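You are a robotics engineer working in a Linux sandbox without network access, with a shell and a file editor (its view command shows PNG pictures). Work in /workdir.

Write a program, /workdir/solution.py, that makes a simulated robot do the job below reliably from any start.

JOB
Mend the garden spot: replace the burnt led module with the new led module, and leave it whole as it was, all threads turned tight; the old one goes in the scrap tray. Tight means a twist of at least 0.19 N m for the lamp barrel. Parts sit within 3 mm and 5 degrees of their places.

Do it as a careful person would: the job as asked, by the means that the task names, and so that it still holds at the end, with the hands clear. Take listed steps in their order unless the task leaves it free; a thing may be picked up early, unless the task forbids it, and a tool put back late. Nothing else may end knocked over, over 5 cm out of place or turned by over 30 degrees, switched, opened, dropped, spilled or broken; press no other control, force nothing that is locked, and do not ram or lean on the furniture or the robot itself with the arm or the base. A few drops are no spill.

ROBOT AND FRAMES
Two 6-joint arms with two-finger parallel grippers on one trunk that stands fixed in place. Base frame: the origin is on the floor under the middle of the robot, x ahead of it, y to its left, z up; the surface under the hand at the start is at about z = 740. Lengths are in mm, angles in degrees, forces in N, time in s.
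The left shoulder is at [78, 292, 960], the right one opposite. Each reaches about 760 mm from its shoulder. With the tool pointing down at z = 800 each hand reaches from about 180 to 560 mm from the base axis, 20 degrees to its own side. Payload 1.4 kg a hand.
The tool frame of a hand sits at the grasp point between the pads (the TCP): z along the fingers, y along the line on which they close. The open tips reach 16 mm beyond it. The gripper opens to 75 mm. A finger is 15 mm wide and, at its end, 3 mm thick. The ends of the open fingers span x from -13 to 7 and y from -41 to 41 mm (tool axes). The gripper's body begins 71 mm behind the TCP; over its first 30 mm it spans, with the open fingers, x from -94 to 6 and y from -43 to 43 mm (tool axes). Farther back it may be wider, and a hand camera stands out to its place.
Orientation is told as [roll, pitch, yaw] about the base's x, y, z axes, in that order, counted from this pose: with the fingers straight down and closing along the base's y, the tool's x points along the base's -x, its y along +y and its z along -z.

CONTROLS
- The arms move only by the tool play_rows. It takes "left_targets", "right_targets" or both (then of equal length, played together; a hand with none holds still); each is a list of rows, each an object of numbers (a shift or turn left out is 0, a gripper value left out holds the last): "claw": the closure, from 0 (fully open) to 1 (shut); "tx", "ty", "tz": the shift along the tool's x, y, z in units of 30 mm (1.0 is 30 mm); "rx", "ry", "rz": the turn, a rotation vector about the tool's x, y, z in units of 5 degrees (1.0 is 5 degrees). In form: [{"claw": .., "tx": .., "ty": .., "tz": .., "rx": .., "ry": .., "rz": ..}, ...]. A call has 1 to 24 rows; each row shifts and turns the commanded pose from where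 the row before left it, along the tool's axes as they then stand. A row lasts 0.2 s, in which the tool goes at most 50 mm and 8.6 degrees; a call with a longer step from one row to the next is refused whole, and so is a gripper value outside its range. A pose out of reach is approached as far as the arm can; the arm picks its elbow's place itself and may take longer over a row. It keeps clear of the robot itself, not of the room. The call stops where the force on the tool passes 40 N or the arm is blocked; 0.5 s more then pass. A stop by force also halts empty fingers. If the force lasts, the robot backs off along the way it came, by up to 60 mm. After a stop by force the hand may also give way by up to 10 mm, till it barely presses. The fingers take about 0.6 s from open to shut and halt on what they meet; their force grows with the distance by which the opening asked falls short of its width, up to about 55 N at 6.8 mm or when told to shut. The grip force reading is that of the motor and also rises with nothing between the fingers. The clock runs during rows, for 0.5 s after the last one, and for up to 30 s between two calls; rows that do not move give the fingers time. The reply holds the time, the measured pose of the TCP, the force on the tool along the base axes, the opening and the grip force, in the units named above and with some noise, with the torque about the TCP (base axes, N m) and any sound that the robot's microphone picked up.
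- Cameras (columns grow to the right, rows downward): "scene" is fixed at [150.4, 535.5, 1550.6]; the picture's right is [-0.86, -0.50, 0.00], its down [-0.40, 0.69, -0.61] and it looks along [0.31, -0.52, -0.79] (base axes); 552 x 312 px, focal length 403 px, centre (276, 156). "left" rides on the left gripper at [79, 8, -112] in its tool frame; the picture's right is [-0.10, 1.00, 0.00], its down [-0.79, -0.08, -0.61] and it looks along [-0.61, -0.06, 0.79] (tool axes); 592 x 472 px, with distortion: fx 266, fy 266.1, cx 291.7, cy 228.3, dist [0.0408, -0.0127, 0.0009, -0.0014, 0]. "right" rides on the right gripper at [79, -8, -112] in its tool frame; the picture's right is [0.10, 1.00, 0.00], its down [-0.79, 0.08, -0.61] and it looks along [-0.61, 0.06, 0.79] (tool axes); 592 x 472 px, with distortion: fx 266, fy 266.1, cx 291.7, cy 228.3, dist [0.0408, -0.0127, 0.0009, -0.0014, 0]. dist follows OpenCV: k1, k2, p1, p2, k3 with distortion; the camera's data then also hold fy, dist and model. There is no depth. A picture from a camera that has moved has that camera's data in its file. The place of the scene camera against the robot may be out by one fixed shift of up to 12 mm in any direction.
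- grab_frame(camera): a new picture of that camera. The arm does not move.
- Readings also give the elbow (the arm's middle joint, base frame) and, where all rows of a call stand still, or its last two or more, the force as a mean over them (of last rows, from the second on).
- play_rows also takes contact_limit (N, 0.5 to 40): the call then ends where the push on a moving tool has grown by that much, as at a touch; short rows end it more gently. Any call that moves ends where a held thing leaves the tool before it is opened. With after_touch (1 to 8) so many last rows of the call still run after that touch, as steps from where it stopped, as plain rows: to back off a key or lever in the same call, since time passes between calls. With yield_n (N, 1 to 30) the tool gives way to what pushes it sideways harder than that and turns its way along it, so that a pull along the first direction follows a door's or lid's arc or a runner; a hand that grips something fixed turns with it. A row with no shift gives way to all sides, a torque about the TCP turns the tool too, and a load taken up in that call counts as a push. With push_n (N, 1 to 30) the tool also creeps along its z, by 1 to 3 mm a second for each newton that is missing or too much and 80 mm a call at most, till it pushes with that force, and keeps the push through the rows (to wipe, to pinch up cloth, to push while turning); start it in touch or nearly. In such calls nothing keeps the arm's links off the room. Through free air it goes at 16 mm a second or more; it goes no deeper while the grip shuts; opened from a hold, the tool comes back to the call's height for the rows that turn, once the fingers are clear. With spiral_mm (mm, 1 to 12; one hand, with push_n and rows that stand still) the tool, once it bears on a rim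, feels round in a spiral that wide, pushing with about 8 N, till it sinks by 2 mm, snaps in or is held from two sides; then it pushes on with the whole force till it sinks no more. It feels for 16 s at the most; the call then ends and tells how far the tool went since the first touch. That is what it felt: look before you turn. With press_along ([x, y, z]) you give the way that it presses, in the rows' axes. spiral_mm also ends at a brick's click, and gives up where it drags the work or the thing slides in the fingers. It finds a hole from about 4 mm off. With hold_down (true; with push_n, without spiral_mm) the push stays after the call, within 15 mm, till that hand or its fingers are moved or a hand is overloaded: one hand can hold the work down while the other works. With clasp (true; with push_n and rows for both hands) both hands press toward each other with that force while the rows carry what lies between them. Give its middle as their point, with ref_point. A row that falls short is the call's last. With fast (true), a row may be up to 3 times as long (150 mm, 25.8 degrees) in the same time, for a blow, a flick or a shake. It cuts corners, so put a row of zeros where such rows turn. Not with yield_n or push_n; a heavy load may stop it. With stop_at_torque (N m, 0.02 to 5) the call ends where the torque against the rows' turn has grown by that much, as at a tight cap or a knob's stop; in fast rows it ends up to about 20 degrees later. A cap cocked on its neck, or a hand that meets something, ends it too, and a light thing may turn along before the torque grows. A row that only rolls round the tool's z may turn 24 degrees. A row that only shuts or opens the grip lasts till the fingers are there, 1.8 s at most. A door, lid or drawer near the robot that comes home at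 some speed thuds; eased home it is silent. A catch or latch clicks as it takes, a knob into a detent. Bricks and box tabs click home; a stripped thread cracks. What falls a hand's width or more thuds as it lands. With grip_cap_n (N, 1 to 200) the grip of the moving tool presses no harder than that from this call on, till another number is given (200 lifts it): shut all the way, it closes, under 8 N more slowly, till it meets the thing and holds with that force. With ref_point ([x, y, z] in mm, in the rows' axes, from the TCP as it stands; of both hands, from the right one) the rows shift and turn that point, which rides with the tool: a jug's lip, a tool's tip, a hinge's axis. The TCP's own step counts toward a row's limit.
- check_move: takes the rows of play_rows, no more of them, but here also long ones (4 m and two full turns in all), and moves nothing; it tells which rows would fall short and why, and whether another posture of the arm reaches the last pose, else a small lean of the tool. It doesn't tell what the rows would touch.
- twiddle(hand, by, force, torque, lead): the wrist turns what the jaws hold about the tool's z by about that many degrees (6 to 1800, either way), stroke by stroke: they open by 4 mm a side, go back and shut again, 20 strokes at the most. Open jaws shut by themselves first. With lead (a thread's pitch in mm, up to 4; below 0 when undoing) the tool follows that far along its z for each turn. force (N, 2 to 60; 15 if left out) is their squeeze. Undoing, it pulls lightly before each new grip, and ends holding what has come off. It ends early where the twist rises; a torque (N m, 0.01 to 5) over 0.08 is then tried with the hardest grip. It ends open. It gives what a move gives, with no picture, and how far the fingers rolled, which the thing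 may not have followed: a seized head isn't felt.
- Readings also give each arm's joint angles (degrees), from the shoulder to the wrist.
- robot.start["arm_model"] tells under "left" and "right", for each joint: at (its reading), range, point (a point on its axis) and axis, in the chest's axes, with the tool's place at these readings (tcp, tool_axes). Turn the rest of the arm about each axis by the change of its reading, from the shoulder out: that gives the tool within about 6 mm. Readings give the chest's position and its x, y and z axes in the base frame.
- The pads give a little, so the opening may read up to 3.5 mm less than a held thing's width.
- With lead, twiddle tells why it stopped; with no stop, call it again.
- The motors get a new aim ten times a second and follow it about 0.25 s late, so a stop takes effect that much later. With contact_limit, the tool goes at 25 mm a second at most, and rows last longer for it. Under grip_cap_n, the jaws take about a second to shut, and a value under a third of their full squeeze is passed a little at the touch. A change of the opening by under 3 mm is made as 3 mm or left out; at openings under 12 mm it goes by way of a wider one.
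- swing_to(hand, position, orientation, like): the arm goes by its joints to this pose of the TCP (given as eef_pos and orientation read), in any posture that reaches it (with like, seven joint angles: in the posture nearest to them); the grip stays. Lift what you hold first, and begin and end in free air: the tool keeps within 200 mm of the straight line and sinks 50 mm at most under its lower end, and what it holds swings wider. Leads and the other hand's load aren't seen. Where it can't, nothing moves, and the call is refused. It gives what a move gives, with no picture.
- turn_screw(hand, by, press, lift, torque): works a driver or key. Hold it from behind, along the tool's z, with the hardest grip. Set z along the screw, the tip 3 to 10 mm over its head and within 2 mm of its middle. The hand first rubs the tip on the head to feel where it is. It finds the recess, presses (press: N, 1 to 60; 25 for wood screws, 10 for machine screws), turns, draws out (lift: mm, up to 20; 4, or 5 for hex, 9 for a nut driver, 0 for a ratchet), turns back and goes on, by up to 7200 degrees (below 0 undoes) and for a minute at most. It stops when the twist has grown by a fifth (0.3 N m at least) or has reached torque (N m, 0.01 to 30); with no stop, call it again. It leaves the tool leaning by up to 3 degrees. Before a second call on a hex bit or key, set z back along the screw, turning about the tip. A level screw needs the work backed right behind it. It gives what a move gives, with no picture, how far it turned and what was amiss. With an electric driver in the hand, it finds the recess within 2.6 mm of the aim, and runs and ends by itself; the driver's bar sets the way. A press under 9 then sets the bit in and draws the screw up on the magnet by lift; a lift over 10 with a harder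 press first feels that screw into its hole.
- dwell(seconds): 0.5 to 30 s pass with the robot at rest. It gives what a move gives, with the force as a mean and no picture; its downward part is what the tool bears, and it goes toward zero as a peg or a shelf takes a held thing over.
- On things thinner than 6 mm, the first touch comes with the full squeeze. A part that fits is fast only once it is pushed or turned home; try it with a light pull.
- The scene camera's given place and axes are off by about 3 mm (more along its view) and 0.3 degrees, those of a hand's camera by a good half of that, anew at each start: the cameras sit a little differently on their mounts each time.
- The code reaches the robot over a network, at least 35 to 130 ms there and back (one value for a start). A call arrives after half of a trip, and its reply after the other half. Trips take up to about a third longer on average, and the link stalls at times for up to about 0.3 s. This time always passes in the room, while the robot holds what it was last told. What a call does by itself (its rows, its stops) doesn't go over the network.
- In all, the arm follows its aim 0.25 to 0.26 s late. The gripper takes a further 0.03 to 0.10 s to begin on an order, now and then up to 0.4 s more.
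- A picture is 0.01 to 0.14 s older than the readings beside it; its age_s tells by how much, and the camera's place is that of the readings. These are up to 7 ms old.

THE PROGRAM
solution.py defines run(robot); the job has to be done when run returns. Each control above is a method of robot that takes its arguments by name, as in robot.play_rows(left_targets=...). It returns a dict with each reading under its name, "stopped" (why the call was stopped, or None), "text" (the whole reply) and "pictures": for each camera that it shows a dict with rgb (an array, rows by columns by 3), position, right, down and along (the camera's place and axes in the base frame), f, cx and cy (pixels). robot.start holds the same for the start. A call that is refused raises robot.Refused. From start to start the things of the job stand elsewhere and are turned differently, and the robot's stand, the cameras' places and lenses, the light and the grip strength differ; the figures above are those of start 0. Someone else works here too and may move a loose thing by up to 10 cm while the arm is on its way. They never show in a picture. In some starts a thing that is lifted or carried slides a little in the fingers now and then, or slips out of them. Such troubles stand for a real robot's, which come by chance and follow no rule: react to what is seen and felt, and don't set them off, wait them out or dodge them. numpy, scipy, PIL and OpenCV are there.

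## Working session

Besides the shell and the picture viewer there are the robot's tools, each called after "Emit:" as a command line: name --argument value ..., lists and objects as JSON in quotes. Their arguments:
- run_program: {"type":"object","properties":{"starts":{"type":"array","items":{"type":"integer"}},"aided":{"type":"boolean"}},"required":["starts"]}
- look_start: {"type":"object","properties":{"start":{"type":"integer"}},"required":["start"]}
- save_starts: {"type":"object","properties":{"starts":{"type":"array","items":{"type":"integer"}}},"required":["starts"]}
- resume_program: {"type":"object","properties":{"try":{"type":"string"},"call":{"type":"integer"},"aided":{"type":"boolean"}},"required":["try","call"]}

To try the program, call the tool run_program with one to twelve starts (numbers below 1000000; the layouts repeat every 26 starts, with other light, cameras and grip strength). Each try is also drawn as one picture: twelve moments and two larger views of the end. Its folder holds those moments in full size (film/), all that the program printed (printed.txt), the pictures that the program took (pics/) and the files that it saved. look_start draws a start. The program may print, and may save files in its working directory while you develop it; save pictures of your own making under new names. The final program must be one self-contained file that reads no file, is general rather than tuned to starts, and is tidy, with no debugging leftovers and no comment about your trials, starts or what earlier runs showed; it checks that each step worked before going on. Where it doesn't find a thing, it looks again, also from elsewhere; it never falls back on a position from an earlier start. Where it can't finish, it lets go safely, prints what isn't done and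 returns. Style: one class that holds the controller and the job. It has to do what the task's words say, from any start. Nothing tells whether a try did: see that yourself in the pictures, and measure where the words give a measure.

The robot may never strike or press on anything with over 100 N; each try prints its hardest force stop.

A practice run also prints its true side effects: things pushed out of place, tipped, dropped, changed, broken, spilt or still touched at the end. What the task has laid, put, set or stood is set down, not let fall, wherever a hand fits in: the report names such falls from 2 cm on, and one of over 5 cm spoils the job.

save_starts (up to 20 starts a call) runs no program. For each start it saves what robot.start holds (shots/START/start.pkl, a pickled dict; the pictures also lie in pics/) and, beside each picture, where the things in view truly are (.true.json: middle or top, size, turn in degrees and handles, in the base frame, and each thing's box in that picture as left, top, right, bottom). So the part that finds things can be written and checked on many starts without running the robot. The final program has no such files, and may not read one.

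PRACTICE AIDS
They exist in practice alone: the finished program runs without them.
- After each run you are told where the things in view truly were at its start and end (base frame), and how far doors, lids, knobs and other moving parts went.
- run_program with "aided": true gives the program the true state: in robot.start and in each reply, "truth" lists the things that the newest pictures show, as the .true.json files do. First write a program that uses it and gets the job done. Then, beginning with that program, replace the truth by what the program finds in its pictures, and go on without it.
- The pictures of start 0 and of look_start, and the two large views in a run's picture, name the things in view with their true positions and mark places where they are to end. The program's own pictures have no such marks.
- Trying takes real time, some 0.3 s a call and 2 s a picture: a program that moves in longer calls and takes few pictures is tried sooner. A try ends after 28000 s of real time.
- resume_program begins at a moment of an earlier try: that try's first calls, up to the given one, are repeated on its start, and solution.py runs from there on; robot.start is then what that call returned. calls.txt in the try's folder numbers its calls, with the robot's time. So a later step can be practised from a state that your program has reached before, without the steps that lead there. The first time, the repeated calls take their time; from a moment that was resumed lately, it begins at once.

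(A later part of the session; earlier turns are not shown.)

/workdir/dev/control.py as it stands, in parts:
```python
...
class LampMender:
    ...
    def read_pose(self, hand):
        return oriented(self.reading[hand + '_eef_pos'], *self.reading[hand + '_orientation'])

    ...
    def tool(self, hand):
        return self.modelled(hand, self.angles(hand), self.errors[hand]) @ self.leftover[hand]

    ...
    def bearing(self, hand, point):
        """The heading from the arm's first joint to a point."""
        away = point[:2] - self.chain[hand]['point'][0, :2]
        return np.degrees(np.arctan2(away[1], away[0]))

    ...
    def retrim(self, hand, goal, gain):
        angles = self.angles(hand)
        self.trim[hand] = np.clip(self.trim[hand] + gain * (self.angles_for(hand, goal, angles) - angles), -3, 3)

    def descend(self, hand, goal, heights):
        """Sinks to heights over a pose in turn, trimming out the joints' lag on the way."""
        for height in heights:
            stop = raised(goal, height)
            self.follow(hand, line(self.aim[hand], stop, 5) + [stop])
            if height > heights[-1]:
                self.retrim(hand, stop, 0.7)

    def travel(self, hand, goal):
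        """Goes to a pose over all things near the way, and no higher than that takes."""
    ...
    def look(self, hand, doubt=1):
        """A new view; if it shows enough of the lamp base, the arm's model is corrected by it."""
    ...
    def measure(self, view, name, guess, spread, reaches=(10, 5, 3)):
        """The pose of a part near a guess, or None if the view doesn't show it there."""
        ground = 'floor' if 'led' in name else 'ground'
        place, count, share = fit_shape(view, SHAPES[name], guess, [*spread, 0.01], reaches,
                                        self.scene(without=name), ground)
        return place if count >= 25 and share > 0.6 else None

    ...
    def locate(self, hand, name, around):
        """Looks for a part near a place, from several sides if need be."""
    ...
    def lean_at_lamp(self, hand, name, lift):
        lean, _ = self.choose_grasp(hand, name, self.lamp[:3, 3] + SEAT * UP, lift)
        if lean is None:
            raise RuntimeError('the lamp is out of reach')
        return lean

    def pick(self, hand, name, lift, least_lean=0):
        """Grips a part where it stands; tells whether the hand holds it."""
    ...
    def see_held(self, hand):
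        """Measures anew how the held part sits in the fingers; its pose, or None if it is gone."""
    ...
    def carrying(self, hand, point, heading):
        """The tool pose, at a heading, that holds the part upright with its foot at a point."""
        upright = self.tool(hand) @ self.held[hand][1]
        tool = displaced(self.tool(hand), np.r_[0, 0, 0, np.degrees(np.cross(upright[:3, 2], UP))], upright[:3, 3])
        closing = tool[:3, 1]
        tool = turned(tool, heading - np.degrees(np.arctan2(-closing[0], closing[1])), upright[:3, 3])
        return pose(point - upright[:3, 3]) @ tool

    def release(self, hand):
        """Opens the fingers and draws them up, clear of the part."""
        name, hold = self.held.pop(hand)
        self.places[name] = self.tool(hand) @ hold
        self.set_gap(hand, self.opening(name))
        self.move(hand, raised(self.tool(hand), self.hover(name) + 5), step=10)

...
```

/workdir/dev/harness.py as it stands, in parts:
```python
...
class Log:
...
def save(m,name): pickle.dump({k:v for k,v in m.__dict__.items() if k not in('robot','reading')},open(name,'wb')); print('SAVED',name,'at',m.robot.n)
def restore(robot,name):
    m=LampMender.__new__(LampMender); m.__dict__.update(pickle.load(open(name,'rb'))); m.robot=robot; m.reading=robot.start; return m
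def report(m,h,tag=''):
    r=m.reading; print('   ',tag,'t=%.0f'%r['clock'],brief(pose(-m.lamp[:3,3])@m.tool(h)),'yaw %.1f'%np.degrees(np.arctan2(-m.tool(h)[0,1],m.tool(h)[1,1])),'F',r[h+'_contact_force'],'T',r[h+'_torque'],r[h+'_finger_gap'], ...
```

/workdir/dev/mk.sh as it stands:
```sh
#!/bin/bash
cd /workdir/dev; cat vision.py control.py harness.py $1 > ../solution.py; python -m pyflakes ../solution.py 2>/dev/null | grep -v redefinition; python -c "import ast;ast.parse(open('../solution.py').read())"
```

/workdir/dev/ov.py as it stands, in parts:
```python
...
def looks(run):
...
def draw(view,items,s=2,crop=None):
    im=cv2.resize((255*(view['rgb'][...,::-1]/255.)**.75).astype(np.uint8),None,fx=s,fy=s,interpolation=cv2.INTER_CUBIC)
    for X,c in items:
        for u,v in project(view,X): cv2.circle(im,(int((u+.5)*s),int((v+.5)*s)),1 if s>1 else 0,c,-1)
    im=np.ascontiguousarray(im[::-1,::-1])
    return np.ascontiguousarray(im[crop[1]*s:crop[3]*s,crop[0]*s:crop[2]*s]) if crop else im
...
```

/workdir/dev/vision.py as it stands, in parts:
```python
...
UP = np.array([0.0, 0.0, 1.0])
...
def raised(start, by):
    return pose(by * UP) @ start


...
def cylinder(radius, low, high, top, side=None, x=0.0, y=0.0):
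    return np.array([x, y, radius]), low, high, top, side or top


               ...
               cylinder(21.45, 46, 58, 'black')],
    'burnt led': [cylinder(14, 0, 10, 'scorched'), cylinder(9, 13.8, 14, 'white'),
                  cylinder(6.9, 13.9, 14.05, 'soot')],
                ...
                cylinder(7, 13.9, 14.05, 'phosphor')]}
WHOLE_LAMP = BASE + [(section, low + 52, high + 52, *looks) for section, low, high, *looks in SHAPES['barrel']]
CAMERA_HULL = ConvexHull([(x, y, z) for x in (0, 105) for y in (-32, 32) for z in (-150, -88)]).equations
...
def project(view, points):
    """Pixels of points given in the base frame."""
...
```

```bash
cd /workdir/dev; cat harness.py; cat x1.py; cat ov.py; ls ../runs
```

```text
# ================= dev harness
import pickle, time, sys
np.set_printoptions(precision=2, suppress=True, linewidth=220)
class Log:
    def __init__(s, robot):
        s.r=robot; s.start=robot.start; s.Refused=robot.Refused; s.f=open('log.pkl','wb'); s.n=0; s.truth={}; s.tline=''
        pickle.dump(('start',{},robot.start),s.f); s.eat(robot.start)
    def eat(s,r):
        for t in r.get('truth') or []:
            if 'centre' in t: s.truth[t['name']]=t
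    def __getattr__(s,name):
        def call(**kw):
            r=getattr(s.r,name)(**kw); s.n+=1
            pickle.dump((name,kw,r),s.f); s.f.flush()
            old=dict(s.truth); s.eat(r)
            ch=[t for k,t in s.truth.items() if k in old and (old[k]['centre']!=t['centre'] or old[k]['tilt']!=t['tilt'])]
            if ch: print('      truth',' '.join('%s%s t%d y%d|'%(t['name'].split()[-1 if 'burnt' not in t['name'] and 'tray' not in t['name'] else 0],[int(v) for v in t['centre']],t['tilt'],t['yaw']) for t in ch))
            if name!='grab_frame':
                x=[l for l in r['text'].split('\n') if l and not l.startswith(('left_','right_','left joints','right joints','chest','clock','truth','stopped in'))]
                if x or r['stopped']: print('      #%d'%s.n,name,x,(r['stopped'] or '')[:90])
            return r
        return call
    def note(s,**kw):
        pickle.dump(('note',kw,{}),s.f); s.f.flush()
def brief(v):
    if isinstance(v,np.ndarray) and v.shape==(4,4): return '%s/%.1f'%(v[:3,3].round(1),np.degrees(np.arccos(min(1,abs(v[2,2])))))
    if isinstance(v,dict): return '{}'
    if isinstance(v,(tuple,list)): return '('+','.join(map(brief,v))+')'
    if isinstance(v,float): return '%.2f'%v
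    return str(v)
def trace(name,before=False):
    f=getattr(LampMender,name,None)
    if f is None: return
    def g(self,*a,**k):
        if before: print('> %s %s t=%.0f #%d'%(name,brief(a),self.reading['clock'],self.robot.n))
        r=f(self,*a,**k)
        if not before or r is not None: print('   %s %s -> %s'%(name,brief(a),brief(r)))
        return r
    setattr(LampMender,name,g)
_fit_shape=fit_shape; LASTFIT=[None]
def fit_shape(view,shape,guess,*a,**k):
    r=_fit_shape(view,shape,guess,*a,**k); LASTFIT[0]=(r[1],round(r[2],2),difference(r[0],guess)); return r
_look=LampMender.look
def look(self,hand,*a,**k):
    t0=self.tool(hand); v=_look(self,hand,*a,**k); t=self.tool(hand)
    print('   look #%d %s %s %s %s at %s surprise %s F %s gap %.1f'%(self.robot.n,hand,LASTFIT[0][0],LASTFIT[0][1],'' if v['located'] else 'NOT LOCATED',brief(pose(-self.lamp[:3,3])@t),difference(t,t0).round(1),self.reading[hand+'_contact_force'],self.gap(hand)))
    self.robot.note(kind='look',hand=hand,camera=v['camera'],tool=t,gap=self.gap(hand),lamp=self.lamp,places=dict(self.places),held=dict(self.held),located=v['located'],angles=self.angles(hand),truth=dict(self.robot.truth)); return v
LampMender.look=look
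_measure=LampMender.measure
def measure(self,view,name,guess,*a,**k):
    r=_measure(self,view,name,guess,*a,**k); print('   measure',name,None if r is None else brief(pose(-self.lamp[:3,3])@r),LASTFIT[0][0],LASTFIT[0][1],LASTFIT[0][2].round(1)); return r
LampMender.measure=measure
_settle=LampMender.settle
def settle(self,hand,goal,*a,**k):
    n=self.robot.n; _settle(self,hand,goal,*a,**k); print('   settle',self.robot.n-n,difference(self.tool(hand),goal).round(1))
LampMender.settle=settle
_descend=LampMender.descend
def descend(self,hand,goal,heights,*a,**k):
    r=_descend(self,hand,goal,heights,*a,**k); print('   descend',heights,difference(self.tool(hand),raised(goal,heights[-1])).round(1)); return r
LampMender.descend=descend
for n in ('pick','set_down','locate','release','find_lamp','calibrate_arm','unscrew','screw_on','seat','park','transfer','discard'): trace(n,True)
for n in ('squeeze','parking_spot','choose_grasp','calibrate_mount','find_tray'): trace(n)
def save(m,name): pickle.dump({k:v for k,v in m.__dict__.items() if k not in('robot','reading')},open(name,'wb')); print('SAVED',name,'at',m.robot.n)
def restore(robot,name):
    m=LampMender.__new__(LampMender); m.__dict__.update(pickle.load(open(name,'rb'))); m.robot=robot; m.reading=robot.start; return m
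def report(m,h,tag=''):
    r=m.reading; print('   ',tag,'t=%.0f'%r['clock'],brief(pose(-m.lamp[:3,3])@m.tool(h)),'yaw %.1f'%np.degrees(np.arctan2(-m.tool(h)[0,1],m.tool(h)[1,1])),'F',r[h+'_contact_force'],'T',r[h+'_torque'],r[h+'_finger_gap'],r[h+'_grasp_force'])
def run(robot):
    robot=Log(robot); m=LampMender(robot); h='left'
    m.rest('right'); m.find_lamp('right'); m.calibrate_arm('right'); m.rest('right')
    m.find_lamp(h); m.calibrate_arm(h); print(m.errors, m.lamp, m.mount)
    m.locate(h,'new led',np.array([400,300,744.]))
    cv2.imwrite('free.png',m.free[::-1,::-1].astype(np.uint8)*255)
    O=m.lamp[:3,3]; lean=m.lean_at_lamp(h,'barrel',80); b=m.bearing(h,O)
    for half,ln in [(hf,l) for l in range(0,41,5) for hf in (80,60,45)]:
        G=fingertips_at(O+[0,0,86],b,ln)
        if m.reaches(h,[turned(G,a,O) for a in (0,-half,0,half)]): break
    print('stroke',half,ln,'lift lean',lean)
    m.travel(h,raised(G,50)); m.look(h); m.move(h,G); m.look(h); a=0; total=0
    while total<1100:
        Gz=raised(G,min(4,total/360*1.5))
        m.follow(h,[turned(Gz,x,O) for x in np.linspace(a,-half,22)[1:]]); m.settle(h,turned(Gz,-half,O),1.5,3); m.squeeze(h,'barrel')
        m.follow(h,[turned(Gz,x,O) for x in np.linspace(-half,half,25)[1:]]); a=half; total+=2*half; report(m,h); m.set_gap(h,75)
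    m.follow(h,[turned(Gz,x,O) for x in np.linspace(a,0,12)[1:]]); m.places['barrel']=raised(m.lamp,56)
    save(m,'c0.pkl')
    spot,hd=m.parking_spot(h,'barrel',lean); m.pick(h,'barrel',80,lean); m.places['optics']=raised(m.lamp,60)
    m.move(h,raised(m.tool(h),75),step=4); m.set_down(h,spot,hd)
    lean=m.lean_at_lamp(h,'optics',30); spot,hd=m.parking_spot(h,'optics',lean); m.pick(h,'optics',30,lean); m.places['burnt led']=raised(m.lamp,60)
    m.move(h,raised(m.tool(h),25),step=4); m.set_down(h,spot,hd); m.rest(h)
    save(m,'c1.pkl'); h='right'
    m.pick(h,'burnt led',20); m.move(h,raised(m.tool(h),15),step=4)
    t=np.array(robot.truth['scrap tray']['centre']); t[2]=744; m.set_down(h,t,m.bearing(h,t)); m.rest(h); h='left'
    save(m,'c2.pkl')
    lean=m.lean_at_lamp(h,'new led',20); m.locate(h,'new led',m.places['new led'][:3,3]); m.pick(h,'new led',80,lean)
    m.travel(h,m.carrying(h,O+[0,0,70],b)); m.see_held(h); save(m,'c3.pkl')
"""ov.py run idx... : overlay predicted edges on looks (by call number)"""
import sys,pickle
src=open('/workdir/dev/vision.py').read()+open('/workdir/dev/control.py').read(); exec(src)
np.set_printoptions(precision=2,suppress=True,linewidth=200)
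def load(path):
    out=[]
    with open(path,'rb') as f:
        while True:
            try: out.append(pickle.load(f))
            except EOFError: return out
def looks(run):
    import glob
    L=load(glob.glob('/workdir/runs/%s*/log.pkl'%run)[0]); n=0; out={}; last=None; rd=L[0][2]
    for name,kw,r in L[1:]:
        if name!='note':
            n+=1
            if name=='grab_frame': last=r
            else: rd=r
        elif kw['kind']=='look':
            p=last['pictures'][kw['hand']]; v=dict(p,rgb=p['rgb'].astype(np.float32),camera=kw['camera'],hulls=[E@inv(kw['tool']) for E in hand_hulls(kw['gap'])])
            places=dict(kw['places'],**{nm:kw['tool']@hold for h,(nm,hold) in kw['held'].items() if h==kw['hand']})
            out[n]=dict(kw,view=v,all=places,reading=rd,pic=p)
    return out
def draw(view,items,s=2,crop=None):
    im=cv2.resize((255*(view['rgb'][...,::-1]/255.)**.75).astype(np.uint8),None,fx=s,fy=s,interpolation=cv2.INTER_CUBIC)
    for X,c in items:
        for u,v in project(view,X): cv2.circle(im,(int((u+.5)*s),int((v+.5)*s)),1 if s>1 else 0,c,-1)
    im=np.ascontiguousarray(im[::-1,::-1])
    return np.ascontiguousarray(im[crop[1]*s:crop[3]*s,crop[0]*s:crop[2]*s]) if crop else im
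def overlay(k,s=2,crop=None):
    sc=[(k['lamp'],BASE)]+[(p,SHAPES[n]) for n,p in k['all'].items()]; it=[]
    for i in range(len(sc)):
        X=visible_edges(k['view'],[sc[i]]+sc[:i]+sc[i+1:],'ground')[0]
        if len(X): it.append((apply(sc[i][0],X),(255,255,0) if i==0 else (255,0,255)))
    return draw(k['view'],it,s,crop)
if __name__=='__main__':
    import argparse
    a=argparse.ArgumentParser(); a.add_argument('run'); a.add_argument('n',type=int,nargs='+'); a.add_argument('-s',type=int,default=1); a.add_argument('-c',type=int,default=2); a.add_argument('--crop',type=int,nargs=4); a=a.parse_args()
    K=looks(a.run); ims=[]
    for n in a.n:
        im=overlay(K[n],a.s,a.crop); cv2.putText(im,str(n),(5,15),0,.5,(0,255,255)); ims.append(im); print(n,'age',K[n]['pic'].get('age_s'))
    while len(ims)%a.c and len(ims)>a.c: ims.append(0*ims[0])
    cv2.imwrite('/workdir/pics/z.png',np.vstack([np.hstack(ims[i:i+a.c]) for i in range(0,len(ims),a.c)]))
002_start1
004_start3
005_start3
006_start3
007_start3
008_start3
009_start3
010_start3
011_start3
012_start3
013_start3
014_start3
015_start17
016_start17
017_start17
018_start17
018_start6
```

```bash
cd /workdir/dev; cat x2.py; ls ../runs/018_start17; tail -30 ../runs/018_start17/printed.txt; python ov.py 018_start17 244 -s 2 -c 1; cat dims.py; cat d1.py
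```

```text
def run(robot):
    robot=Log(robot); m=restore(robot,'/workdir/runs/015_start17/c0.pkl'); h='left'; m.places={'optics':raised(m.lamp,60)}; m.command[h]=m.read_pose(h); m.trim[h]=np.zeros(6); O=m.lamp[:3,3]; b=m.bearing(h,O)
    G=fingertips_at(O+[0,0,132],b,25); m.move(h,G)
    def show(tag):
        q=m.angles(h); qc=inverse(m.chain[h],m.command[h],q); print(tag,m.reading['clock'],difference(m.tool(h),G)[:3],'q-cmd',q-qc)
    def dw(t=.5): m.reading=robot.dwell(seconds=t)
    show('move')
    for i in range(3): dw(); show(' dwell')
    for i in range(8):
        q=m.angles(h); m.trim[h]+=.6*(m.angles_for(h,G,q)-q); m.follow(h,[G]); show('trim'); dw(); show(' dwell')
    for i in range(3): m.play(h,[{'tz':1e-4}]); show('tiny')
    for i in range(3): m.play(h,[{}]); show('zero')
    for i in range(3):
        m.follow(h,[raised(G,-3),raised(G,-6),raised(G,-9)]); dw(); show('down9'); m.follow(h,[G]); dw(); show('up')
    for i in range(3):
        m.follow(h,[raised(G,-3),raised(G,-6),raised(G,-9)],contact_limit=10); dw(); show('down9c'); m.follow(h,[G]); dw(); show('up')
c0.pkl
c1.pkl
c2.pkl
c3.pkl
calls.txt
film
film.png
free.png
log.pkl
pics
printed.txt
solution.py
   measure burnt led [  10.  -303.6   16.9]/0.8 46 0.71 [ 0.9 -0.2 -1.1 -0.5 -0.5  0. ]
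      truth burnt[520, -258, 764] t2 y-123|
   settle 1 [ 0.6  0.2 -0.4 -0.2  0.4 -0.7]
      truth burnt[521, -259, 751] t1 y-123|
> release (right) t=393 #222
      truth burnt[521, -259, 751] t0 y-123|
   set_down (right,[ 519. -259.  744.],5.12) -> True
SAVED c2.pkl at 225
   choose_grasp (left,new led,[510.42  46.55 800.  ],20) -> (15,[508.4  47.7 821.4]/15.0)
> locate (left,new led,[483.11 333.44 743.86]) t=399 #225
   look #228 left 83 0.83 NOT LOCATED at [-37.9 282.6 125.8]/1.5 surprise [-0.6 -0.2 -0.1 -0.   0.1  0. ] F [-3.3, -0.4, -1.7] gap 65.4
   measure new led [-26.6 288.3   3.7]/0.3 45 0.94 [ 0.7  1.4 -0.2 -0.  -0.3 -0. ]
> pick (left,new led,80,15) t=404 #228
   choose_grasp (left,new led,[483.86 334.85 743.67],80,15) -> (15,[481.5 334.7 765.1]/15.0)
   look #232 left 0 0.0 NOT LOCATED at [-29.4 285.8  47.5]/15.3 surprise [ 1.9  0.  -0.1  0.  -0.5 -0. ] F [-1.1, 0.1, 1.1] gap 50.5
   measure new led [-24.  290.5   3.3]/0.2 51 0.73 [ 2.5  2.2 -0.3  0.1  0.1  0. ]
   descend [16, 11] [ 1.6  0.7 -0.  -0.  -0.1 -0.2]
   look #236 left 0 0.0 NOT LOCATED at [-24.3 291.2  35.7]/15.2 surprise [ 0.5  0.2  0.   0.1 -0.1  0. ] F [0.1, -0.5, -0.6] gap 50.5
   measure new led [-23.8 290.4   3.3]/0.1 57 0.77 [ 0.3 -0.1 -0.1  0.1  0.2  0. ]
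   descend [6, 0] [ 0.4  0.3  0.2  0.1  0.1 -0.1]
   look #240 left 0 0.0 NOT LOCATED at [-25.8 290.6  24.8]/14.8 surprise [-0.1 -0.  -0.1 -0.   0.1  0. ] F [-0.2, -0.5, 0.8] gap 50.5
   measure new led [-24.3 289.6   3.2]/0.4 59 0.75 [-0.5 -0.8 -0.1  0.1  0.3  0. ]
      truth module[488, 330, 751] t0 y-110|
   squeeze (left,new led) -> True
   pick (left,new led,80,15) -> True
      truth module[513, 44, 817] t1 y-143|
      truth module[513, 44, 816] t1 y-143|
   look #244 left 450 0.93  at [ 4.4  0.3 91.6]/16.3 surprise [-0.1  0.8  0.3 -0.1 -0.3  0.1] F [-2.9, 2.1, -0.7] gap 26.7
   measure new led [ 3.1  0.8 70.9]/4.3 41 0.6 [-1.2  0.5  0.1 -1.6 -3.2 -0. ]
SAVED c3.pkl at 244
244 age 0.047
"""joint fit of shape dimensions; each sample: (view, [(pose, builder, free-pose?)...])"""
exec(open('/workdir/dev/ov.py').read().split("if __name__")[0])
def allpts(shape,place,view):
    eye=view['camera'][:3,3]; step=round(norm(eye-place[:3,3])/80,1)
    return np.vstack([contour(p,apply(inv(place),eye),step) for p in shape])
def fitdims(samples,P,names,iters=5,verbose=True):
    # sample: dict(view, place, build(P)->shape, others, ground, spread)
    n=len(names); P=dict(P)
    for it in range(iters):
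        H=np.eye(n)*.05; g=np.zeros(n); zs=[]; shares=[]
        for S in samples:
            v=S['view']; shape=S['build'](P); r=fit_shape(v,shape,S.get('prior',S['place']) if it==0 else S['place'],S['spread'],(6,3) if it==0 else (3,),S['others'],S['ground']); T=S['place']=r[0]; shares.append(r[2])
            X,Tn,C=visible_edges(v,[(T,shape),*S['others']],S['ground']); px,nr=edge_normals(v,T,X,Tn); ok=in_picture(v,px); X,Tn,C,px,nr=X[ok],Tn[ok],C[ok],px[ok],nr[ok]
            if len(X)<15: continue
            reach=4 if it<2 else 2.5
            at,sc=colour_steps(v,px,nr,C,reach); w=sc*np.exp(-.5*(at/(reach/1.5))**2); z=at[np.arange(len(X)),w.argmax(1)]; w=w.max(1); w=np.sqrt(w/(w+.15)/(1+(z/(reach/3))**2))
            eye=apply(inv(T),v['camera'][:3,3]); step=norm(v['camera'][:3,3]-T[:3,3])/80
            pts=lambda P:np.vstack([contour(p,eye,step) for p in S['build'](P)])[:,:3]
            A=pts(P); idx=np.array([np.argmin(((A-x)**2).sum(1)) for x in X]); J=np.zeros((len(X),n)); K=np.zeros((len(X),6))
            for a,nm in enumerate(names):
                B=pts(dict(P,**{nm:P[nm]+1e-6}))
                if len(B)==len(A): J[:,a]=((project(v,apply(T,B[idx]))-px)*nr).sum(1)/1e-6
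            for a in range(6): K[:,a]=((project(v,apply(displaced(T,np.eye(6)[a]*1e-3),X))-px)*nr).sum(1)/1e-3
            J*=w[:,None];K*=w[:,None]; z=z*w; zs.append(z)
            Pm=np.diag(1/np.square(S['spread']))*S.get('pw',1); d0=difference(T,S['prior']) if 'prior' in S else np.zeros(6)
            Ki=inv(K.T@K+Pm); H+=J.T@J-J.T@K@Ki@K.T@J; g+=J.T@z-J.T@K@Ki@(K.T@z-Pm@d0)
        x=np.linalg.solve(H,g)
        for a,nm in enumerate(names): P[nm]+=x[a]
        if verbose: print('rms %.3f share %.2f'%(np.std(np.concatenate(zs)),np.mean(shares)),{k:round(float(P[k]),2) for k in names})
    print('sd',dict(zip(names,(np.sqrt(np.diag(inv(H)))*.4).round(2).tolist())))
    return P
exec(open('/workdir/dev/dims.py').read())
import lib0
S=[]
L=load('/workdir/runs/014_start3/log.pkl'); sh=[(L[i-1][2]['pictures']['left'],kw) for i,(n,kw,r) in enumerate(L) if n=='note' and kw['kind']=='shot']
def mk(p,kw): return dict(p,rgb=p['rgb'].astype(np.float32),camera=kw['G']@kw['M'],hulls=[E@inv(kw['G']) for E in hand_hulls(kw['gap'])])
new=lambda P:[cylinder(P['r'],P['z0'],P['h'],'white'),cylinder(P['r1'],P['h1']-.2,P['h1'],'white'),cylinder(P['r2'],P['h1'],P['h1']+.05,'phosphor')]
old=lambda P:[cylinder(P['r'],P['z0'],P['h'],'scorched'),cylinder(P['r1'],P['h1']-.2,P['h1'],'white'),cylinder(P['r2'],P['h1'],P['h1']+.05,'soot')]
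def add(S,v,c,b,others=()):
    r=max((fit_shape(v,b(P0),pose(np.add(c,[dx,dy,0])),[10,10,1,.3,.3,.01],(10,5,3),others,'floor') for dx in(-5,0,5) for dy in (-5,0,5)),key=lambda r:r[1]); S.append(dict(view=v,place=r[0],prior=pose([*r[0][:2,3],c[2]]),build=b,others=others,ground='floor',spread=np.array([10,10,1.5,.3,.3,.01])))
P0=dict(r=14,z0=0,h=10,r1=8.9,h1=13,r2=7)
A=[];B=[]
for p,kw in sh[3:7]: add(A,mk(p,kw),[443,356,744],new)
for p,kw in sh[:3]: add(B,mk(p,kw),[397,243,740],old)
K=looks('018_start17')
for n,k in K.items():
    if n in(228,232,236,240): add(A,k['view'],[486.5,337,744],new)
    if 'burnt led' in k['places'] and k['hand']=='right' and k['located']: add(B,k['view'],k['places']['burnt led'][:3,3],old,[(k['lamp'],BASE)])
print(len(A),len(B))
P=fitdims(A,P0,['r','h','r1','h1','r2'],6); print([round(difference(s['place'],s['prior'])[2],1) for s in A])
Q=fitdims(B,P0,['r','h','r1','h1','r2'],6); print([round(difference(s['place'],s['prior'])[2],1) for s in B])
def pic(s,P):
    X=visible_edges(s['view'],[(s['place'],s['build'](P)),*s['others']],'floor')[0]; u,v=project(s['view'],s['place'][:3,3]+[0,0,7]); u,v=int(591-u),int(471-v)
    return draw(s['view'],[(apply(s['place'],X),(255,0,255))],4,(u-35,v-35,u+35,v+35))
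cv2.imwrite('../pics/z.png',np.vstack([np.hstack([pic(A[i],P) for i in(0,1,3,5,7)]),np.hstack([pic(B[i],Q) for i in(0,1,2,-2,-1)])]))
```

View /workdir/pics/z.png

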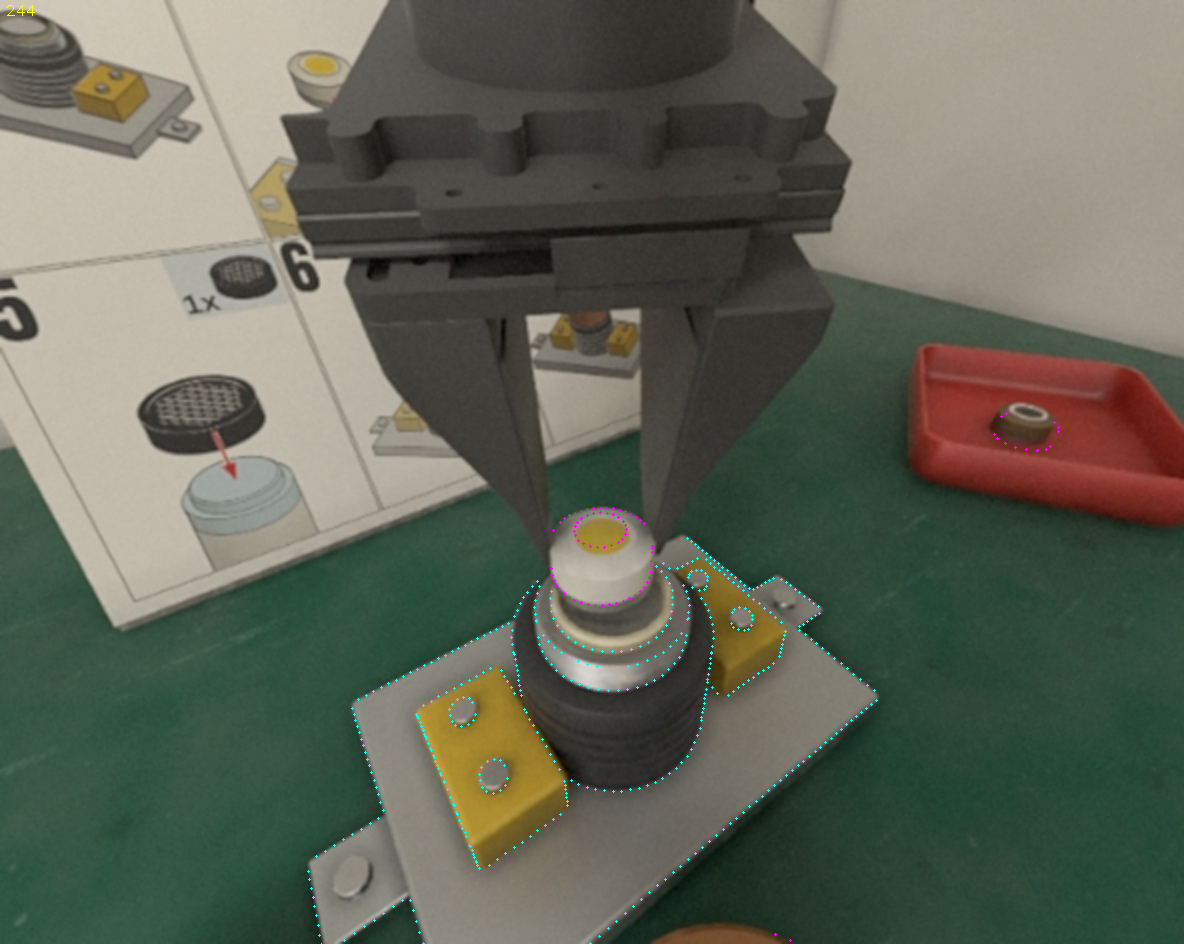

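View /workdir/start0/pics/000_scene.png

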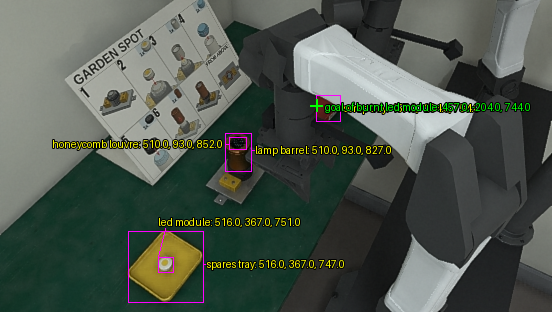

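```bash
cd /workdir/dev; cat > z1.py <<'E'
exec(open('/workdir/dev/ov.py').read().split("if __name__")[0])
K=looks('018_start17')
def crop(k,c,w=45,s=6):
    v=k['view']; u,vv=project(v,c); u,vv=int(591-u),int(471-vv)
    return draw(v,[],s,(u-w,vv-w,u+w,vv+w))
ims=[crop(K[n],K[n]['all']['new led'][:3,3]+[0,0,5]) for n in (236,244)]
ns=[n for n,k in K.items() if k['hand']=='right' and 'burnt led' in k['all']]
print(ns)
ims2=[crop(K[n],K[n]['all']['burnt led'][:3,3]+[0,0,5]) for n in (ns[1],ns[-1])]
cv2.imwrite('../pics/z.png',np.vstack([np.hstack(ims),np.hstack(ims2)]))
E
python z1.py
```

```text
[191, 195, 199, 205, 209, 220]
```

View /workdir/pics/z.png

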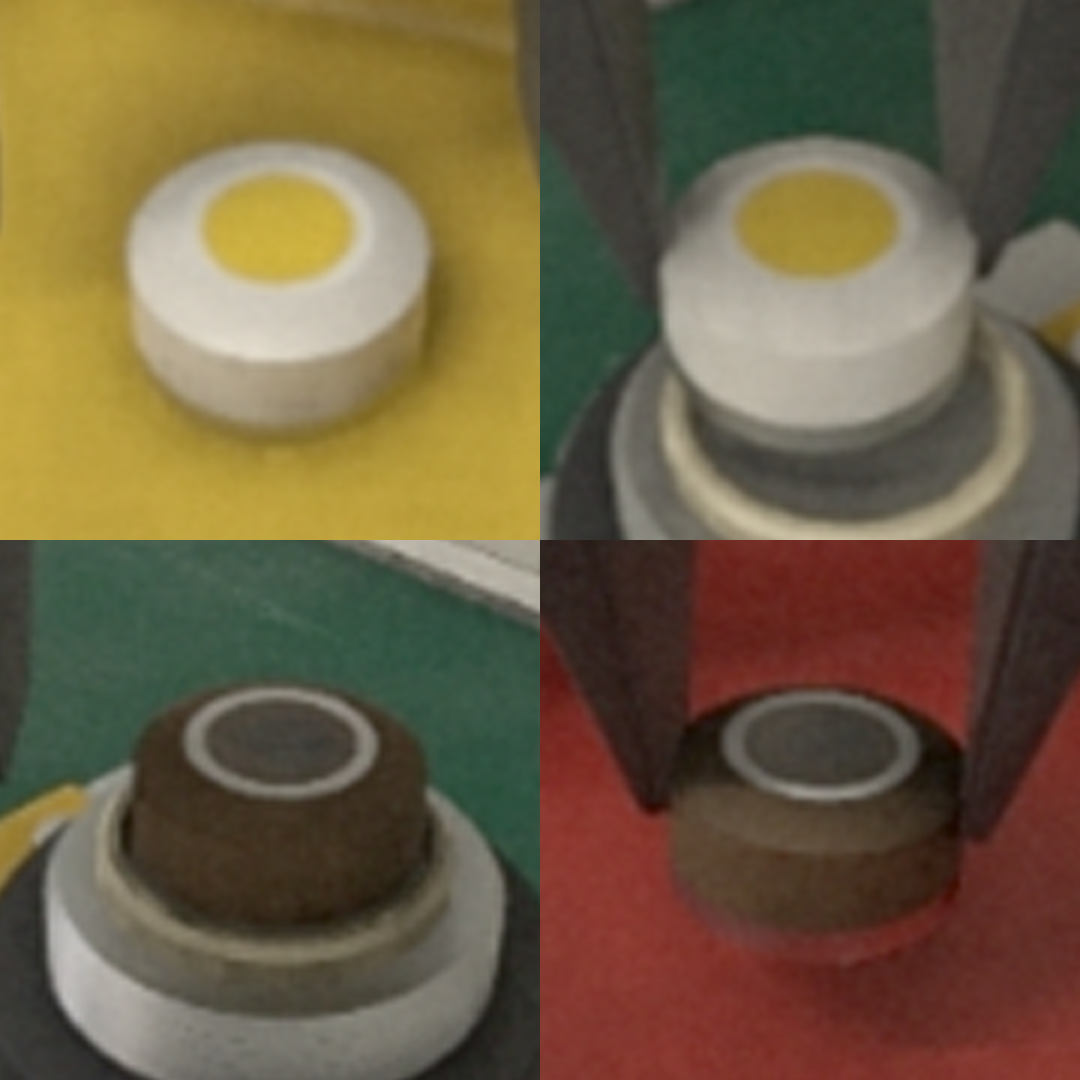

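```bash
cd /workdir/dev; python - <<'E'
s=open('vision.py').read()
a=s.index("    'burnt led': [cyl"); b=s.index("WHOLE_LAMP")
s=s[:a]+"""    'burnt led': [cylinder(14, 2.6, 11.4, 'scorched'), cylinder(9.1, 13.7, 13.9, 'white'),
                  cylinder(7, 13.8, 13.95, 'soot')],
    'new led': [cylinder(14.15, 2.6, 11.5, 'white'), cylinder(9, 13.6, 13.8, 'white'),
                cylinder(7.05, 13.7, 13.85, 'phosphor')]}
"""+s[b:]
open('vision.py','w').write(s)
E
cat > x3.py <<'E'
def feel(m,h,spiral,push=8):
    down=(m.command[h][:3,:3].T@-UP).round(4).tolist()
    m.reading=m.robot.play_rows(**{h+'_targets':[{}]*3},push_n=push,spiral_mm=spiral,press_along=down)
    m.command[h]=m.read_pose(h); m.trim[h]=np.zeros(6); m.aim[h]=m.tool(h); report(m,h,'felt')
def seat(m,h,z,heights,spiral,start=None):
    O=m.lamp[:3,3]; b=m.bearing(h,O)
    if start: m.travel(h,m.carrying(h,O+[0,0,z+start],b))
    for hs in heights:
        m.see_held(h); goal=m.carrying(h,O+[0,0,z],b); m.retrim(h,raised(goal,(m.tool(h)-goal)[2,3]),.6); m.descend(h,goal,hs)
    m.see_held(h); feel(m,h,spiral); m.see_held(h)
def run(robot):
    robot=Log(robot); m=restore(robot,'/workdir/runs/018_start17/c3.pkl'); h='left'; O=m.lamp[:3,3]
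    seat(m,h,60,[[8,6]],3); m.release(h); m.measure(m.look(h),'new led',m.places['new led'],[3,3,3,5,5])
    save(m,'c4.pkl')
    lean=m.lean_at_lamp(h,'optics',30); m.locate(h,'optics',m.places['optics'][:3,3]); m.pick(h,'optics',90,lean)
    seat(m,h,60,[[22,18],[12,7]],4,30); m.release(h); m.measure(m.look(h),'optics',m.places['optics'],[3,3,3,5,5])
    save(m,'c5.pkl')
    lean=m.lean_at_lamp(h,'barrel',80); m.locate(h,'barrel',m.places['barrel'][:3,3]); m.pick(h,'barrel',135,lean)
    seat(m,h,56,[[70,66],[50,35],[20,10]],4,76); save(m,'c6.pkl')
E
./mk.sh x3.py
```

```text
(no output)
```

Emit:
resume_program --try "runs/018_start17" --call 244 --aided true

```text
start 17: the program ran to its end; ended at 574 s after 88 calls; force stops 0; side effects: spot barrel is still touched; picture: runs/019_start17/film.png
truly, at the start (base frame, mm): led module middle [488.0, 329.0, 751.0], turned -110.0 degrees; honeycomb louvre middle [510.0, 43.0, 852.0], turned -90.0 degrees; lamp barrel middle [510.0, 43.0, 827.0], turned -90.0 degrees; scrap tray top [519.0, -259.0, 744.0], turned -58.0 degrees; scrap tray middle [519.0, -259.0, 754.0], turned -58.0 degrees; spares tray middle [488.0, 329.0, 747.0], turned -110.0 degrees
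truly, at the end (base frame, mm): honeycomb louvre middle [510.0, 44.0, 852.0], turned -121.0 degrees; lamp barrel middle [510.0, 43.0, 831.0], turned -3.0 degrees; burnt led module middle [521.0, -259.0, 751.0], turned -123.0 degrees; scrap tray top [519.0, -259.0, 744.0], turned -58.0 degrees; leaflet middle [756.0, -19.0, 873.0], turned -89.0 degrees; spares tray middle [488.0, 329.0, 747.0], turned -110.0 degrees; scrap tray middle [519.0, -259.0, 754.0], turned -58.0 degrees
k #65 left 130 0.89  at [-95.7  45.2  59.8]/25.0 surprise [ 0.2 -0.2  1.1  0.1  0.  -0.1] F [-0.6, -0.1, 0.2] gap 75.0
   measure barrel [-92.7  43.5  -0.3]/0.6 164 0.91 [-0.1  0.1  0.7  0.1  0.2  0. ]
   descend [6, 0] [-1.   0.6 -0.3  0.1 -0.1  0.1]
   look #69 left 79 0.9 NOT LOCATED at [-97.   46.1  49.1]/25.0 surprise [ 0.1 -0.1 -0.1  0.   0.   0. ] F [0.2, 0.5, 0.5] gap 75.0
   measure barrel [-92.5  43.5  -0.5]/0.7 177 0.94 [ 0.2  0.  -0.2  0.   0.1  0. ]
      truth barrel[417, 86, 775] t0 y-4|
   squeeze (left,barrel) -> True
   pick (left,barrel,135,25) -> True
      truth barrel[512, 39, 903] t1 y-3|
      truth barrel[512, 39, 902] t1 y-3|
   look #73 left 200 0.91  at [ -3.4  -0.7 175.6]/26.3 surprise [-2.7 -2.  -1.3  0.1 -0.2 -0. ] F [-3.4, 1.9, -1.8] gap 53.3
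   measure barrel [  2.1  -4.  127.3]/0.6 137 0.78 [ 0.5 -0.8  0.5 -0.2  0.1 -0. ]
      truth barrel[512, 44, 899] t0 y-3|
      truth barrel[509, 46, 895] t1 y-3|
   descend [70, 66] [-1.2  2.8 -2.1  0.7  0.6 -0. ]
      truth barrel[509, 46, 894] t1 y-3|
   look #77 left 256 0.92  at [ -5.6   6.7 167.7]/24.9 surprise [ 0.6  0.8 -0.5 -0.   0.   0.1] F [0.6, -1.0, 0.3] gap 53.3
   measure barrel [ -1.    4.1 119.3]/0.9 132 0.78 [ 0.1 -0.  -0.1  0.   0.1  0. ]
      truth louvre[509, 45, 852] t0 y-121| barrel[509, 46, 876] t0 y-3| reflector[510, 44, 819] t0 y-121| lens[510, 44, 842] t0 y-121|
      truth barrel[510, 45, 870] t1 y-3|
   descend [50, 35] [ 0.2  0.8  3.3  0.1 -0.  -0.2]
   look #81 left 275 0.91  at [ -4.7   5.3 143.1]/25.9 surprise [ 0.4  1.3  0.5 -0.  -0.1  0.1] F [0.0, -0.4, -0.2] gap 53.3
   measure barrel [ 0.9  2.1 94.7]/0.2 145 0.83 [ 0.3 -0.1 -0.  -0.  -0.1 -0. ]
      truth barrel[510, 44, 852] t0 y-4|
      truth barrel[510, 44, 842] t1 y-4|
   descend [20, 10] [-0.4 -0.1  0.4  0.1 -0.2 -0.3]
   look #85 left 292 0.94  at [ -5.    4.  114.8]/25.9 surprise [ 0.8  0.9 -0.   0.  -0.1  0.1] F [0.5, 0.9, 0.0] gap 53.3
   measure barrel [ 0.4  0.8 66.5]/0.2 130 0.78 [-0.2  0.   0.  -0.1  0.1 -0. ]
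      truth louvre[510, 44, 852] t0 y-121| barrel[510, 43, 831] t0 y-3|
      #86 play_rows ['the left tool went since the first touch: [0.5, -0.1, -2.7]'] 
    felt t=573 [ -3.9   4.8 101.3]/29.0 yaw -31.8 F [-2.7, 0.2, 5.0] T [0.09, -0.2, 0.01] 53.2 27.7
   look #88 left 307 0.93  at [ -4.4   2.9 102.2]/29.1 surprise [-0.5 -1.9  0.9  0.  -0.2 -0.2] F [-2.0, 1.0, 5.5] gap 53.2
   measure barrel [ 0.2 -0.  56.4]/0.4 129 0.79 [-3.2  1.4  2.2  1.3  3.6  0. ]
SAVED c6.pkl at 88
```

```bash
cd /workdir; cut -c1-230 runs/019_start17/printed.txt | head -75
```

```text
   look #2 left 446 0.91  at [ 4.5  0.2 91.6]/16.3 surprise [ 0.2 -0.2 -0.1  0.   0.  -0. ] F [-3.0, 2.5, -0.3] gap 26.7
   measure new led [ 3.2  0.7 70. ]/2.8 42 0.68 [-0.  -0.  -0.9  0.9  1.3  0. ]
      truth module[514, 44, 813] t3 y-144|
      truth module[510, 43, 808] t1 y-144|
   descend [8, 6] [-0.4  0.5 -4.7  0.   0.3  0.1]
   look #6 left 447 0.92  at [ 1.9 -0.7 83.1]/13.4 surprise [ 0.  -0.3  0.3  0.  -0.1  0.1] F [-0.9, 1.1, 0.8] gap 26.7
   measure new led [-0.2  0.1 61.5]/0.1 40 0.63 [ 0.2 -0.1 -0.1 -0.  -0.3 -0. ]
      truth module[510, 43, 807] t1 y-145|
      #7 play_rows ['the left tool went since the first touch: [0.2, -0.2, 0.1]'] 
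    felt t=447 [ 1.6  0.5 81.6]/14.8 yaw -30.2 F [1.1, -1.6, 6.5] T [0.05, 0.01, 0.02] 26.7 22.8
   look #9 left 411 0.92  at [ 1.9 -0.7 82.6]/14.9 surprise [ 0.3 -1.2  1.  -0.1 -0.  -0.2] F [-0.8, -0.3, 5.4] gap 26.7
   measure new led [ 0.4 -0.1 60.9]/2.2 39 0.63 [ 0.1 -0.   0.  -0.3 -0.4 -0. ]
> release (left) t=448 #9
      truth module[510, 43, 807] t0 y-145|
   look #13 left 425 0.94  at [-11.9   0.6 103. ]/12.1 surprise [-2.5  2.6 -1.5  0.3  0.5 -0. ] F [-1.4, -0.4, -0.7] gap 49.8
   measure new led [ 0.4 -0.1 60.1]/1.5 39 0.76 [ 0.   0.  -0.8  0.5  0.5  0. ]
SAVED c4.pkl at 13
   choose_grasp (left,optics,[510.42  46.55 800.  ],30) -> (20,[507.7  48.1 827.9]/20.0)
> locate (left,optics,[475.81 184.59 738.79]) t=452 #13
   look #16 left 164 0.99  at [-56.2 142.2 120.9]/2.6 surprise [ 3.3 -3.5 -1.7 -0.8 -0.3 -0.1] F [-0.4, 0.2, -1.4] gap 49.8
   measure optics [-30.5 135.8  -2.3]/0.6 89 0.86 [ 4.1 -2.2 -1.1 -0.5 -0.3  0. ]
> pick (left,optics,90,20) t=457 #16
   choose_grasp (left,optics,[479.92 182.4  737.71],90,20) -> (20,[476.9 183.2 765.6]/20.0)
   look #20 left 144 0.84  at [-49.6 141.1  81.5]/15.7 surprise [ 1.  -0.8 -0.5  0.1  0.2 -0.1] F [1.5, -1.1, -0.5] gap 64.8
   measure optics [-29.6 135.1  -2.1]/0.4 145 0.97 [ 0.9 -0.7  0.2  0.2  0.2 -0. ]
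   descend [16, 11] [-2.9  1.4  0.9  0.2  0.3  0.2]
   look #24 left 100 0.8  at [-34.5 137.7  39.4]/19.0 surprise [ 1.   0.3  1.7  0.1  0.7 -0.2] F [-2.1, 1.3, 1.0] gap 64.8
   measure optics [-29.5 135.1  -0.9]/0.6 195 0.97 [ 0.  -0.   1.2  0.2  0.7 -0. ]
   descend [6, 0] [-5.5  1.6 -1.9  0.4  1.1 -0.1]
   look #28 left 67 0.81 NOT LOCATED at [-38.  137.6  25.1]/18.9 surprise [0.1 0.  0.  0.  0.  0. ] F [-1.2, -0.1, 0.5] gap 64.8
   measure optics [-29.9 134.2  -1. ]/0.7 197 0.92 [-0.3 -1.  -0.1  0.   0.1 -0. ]
   settle 5 [ 0.1  0.3 -0.1  0.1 -0.  -0.1]
   look #35 left 87 0.85  at [-33.1 136.2  26.5]/19.5 surprise [-0.2  0.8 -0.3  0.2  0.4 -0.2] F [1.2, -0.4, 0.2] gap 64.8
   measure optics [-29.5 135.1  -0.3]/1.0 200 0.92 [ 0.4  1.   0.7  0.1  0.3 -0. ]
      truth louvre[478, 180, 793] t0 y-106|
   squeeze (left,optics) -> True
   pick (left,optics,90,20) -> True
      truth louvre[510, 39, 876] t1 y-119| reflector[511, 38, 842] t1 y-119| lens[510, 39, 866] t1 y-119|
      truth louvre[509, 40, 876] t1 y-119| lens[510, 39, 865] t1 y-119|
   look #39 left 382 0.92  at [ -3.7  -2.1 110.8]/22.1 surprise [-2.6  2.2 -1.6 -0.2 -1.1  0.7] F [-2.1, 0.8, -0.3] gap 42.4
   measure optics [ 0.1 -4.4 83.8]/1.5 162 0.86 [-0.1 -0.3 -0.3 -0.   0.2 -0. ]
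      truth louvre[512, 40, 870] t1 y-119| reflector[513, 40, 836] t1 y-119| lens[513, 40, 860] t1 y-120|
      truth louvre[508, 43, 863] t2 y-120| reflector[508, 44, 829] t2 y-120| lens[508, 43, 852] t2 y-120|
   descend [22, 18] [-2.2  1.5 -6.2  0.7  1.2  0. ]
      truth louvre[509, 43, 863] t2 y-120| reflector[508, 43, 829] t2 y-120| lens[509, 43, 852] t2 y-120|
   look #43 left 364 0.92  at [-5.3  2.8 98. ]/19.2 surprise [ 0.1 -0.6 -0.9  0.2  0.   0. ] F [3.3, -1.9, 0.2] gap 42.4
   measure optics [-2.5  1.4 70.7]/1.5 164 0.89 [ 0.1  0.  -0.1  0.  -0.  -0. ]
      truth louvre[508, 47, 858] t1 y-120| reflector[508, 47, 824] t1 y-120| lens[508, 46, 848] t1 y-120|
      truth louvre[511, 45, 860] t0 y-120| reflector[511, 45, 826] t0 y-120| lens[511, 45, 850] t0 y-120|
   descend [12, 7] [ 0.5  1.   0.3  0.2  0.2 -0. ]
   look #47 left 372 0.94  at [-2.5  4.  95.3]/20.4 surprise [ 0.3  1.1  0.8 -0.  -0.1  0. ] F [-1.2, -0.2, -0.2] gap 42.4
   measure optics [ 0.7  2.2 68.1]/0.2 162 0.88 [-0. -0. -0. -0.  0. -0.]
      truth louvre[510, 45, 853] t1 y-121| reflector[511, 44, 819] t1 y-121| lens[511, 44, 842] t1 y-121|
      #48 play_rows ['the left tool went since the first touch: [0.1, 0.2, 0.0]'] 
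    felt t=510 [-3.4  3.7 86.3]/22.4 yaw -30.4 F [1.3, -1.5, 9.5] T [0.15, 0.04, 0.08] 42.4 21.9
   look #50 left 358 0.94  at [-2.9  3.4 87.7]/22.5 surprise [ 0.5 -0.3  1.4 -0.1  0.  -0.1] F [1.0, -1.9, 8.1] gap 42.4
   measure optics [ 0.8  0.8 60.8]/1.1 163 0.93 [-0.   0.2  0.1  0.7  0.8 -0. ]
> release (left) t=512 #50
      truth louvre[510, 44, 852] t0 y-121| reflector[511, 44, 819] t0 y-121| lens[511, 44, 842] t0 y-121|
   look #54 left 301 0.96  at [ -5.6   6.3 141. ]/20.8 surprise [-1.3  0.7 -1.3  0.2  0.5 -0.1] F [-2.2, 0.5, -0.4] gap 65.4
   measure optics [ 0.5  1.  60.4]/0.1 133 0.96 [-0.3  0.2 -0.4  1.1  0.2  0. ]
SAVED c5.pkl at 54
   choose_grasp (left,barrel,[510.42  46.55 800.  ],80) -> (25,[507.   48.5 849.8]/25.0)
> locate (left,barrel,[415.94  89.71 739.29]) t=516 #54
   look #57 left 186 0.92  at [-108.5   53.3  122.7]/1.1 surprise [ 4.1 -0.3 -0.1 -0.4 -0.6  0.4] F [-1.2, 1.0, 0.0] gap 65.4
   measure barrel [-93.3  43.6  -1.6]/0.2 119 0.96 [ 1.2  0.5 -0.9  0.1 -0.1  0. ]
> pick (left,barrel,135,25) t=521 #57
   choose_grasp (left,barrel,[417.09  90.2  738.37],135,25) -> (25,[413.7  92.2 788.2]/25.0)
   look #61 left 175 0.89  at [-102.4   49.2   93.9]/22.7 surprise [-0.2  0.1 -0.4  0.   0.1 -0.3] F [1.4, -1.8, 0.5] gap 75.0
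   measure barrel [-92.6  43.5  -1. ]/0.4 140 0.92 [ 0.7 -0.2  0.6  0.2  0.4  0. ]
   descend [16, 11] [ 0.1 -0.1 -1.1 -0.  -0.1  0.2]
   look #65 left 130 0.89  at [-95.7  45.2  59.8]/25.0 surprise [ 0.2 -0.2  1.1  0.1  0.  -0.1] F [-0.6, -0.1, 0.2] gap 75.0
   measure barrel [-92.7  43.5  -0.3]/0.6 164 0.91 [-0.1  0.1  0.7  0.1  0.2  0. ]
   descend [6, 0] [-1.   0.6 -0.3  0.1 -0.1  0.1]
   look #69 left 79 0.9 NOT LOCATED at [-97.   46.1  49.1]/25.0 surprise [ 0.1 -0.1 -0.1  0.   0.   0. ] F [0.2, 0.5, 0.5] gap 75.0
```

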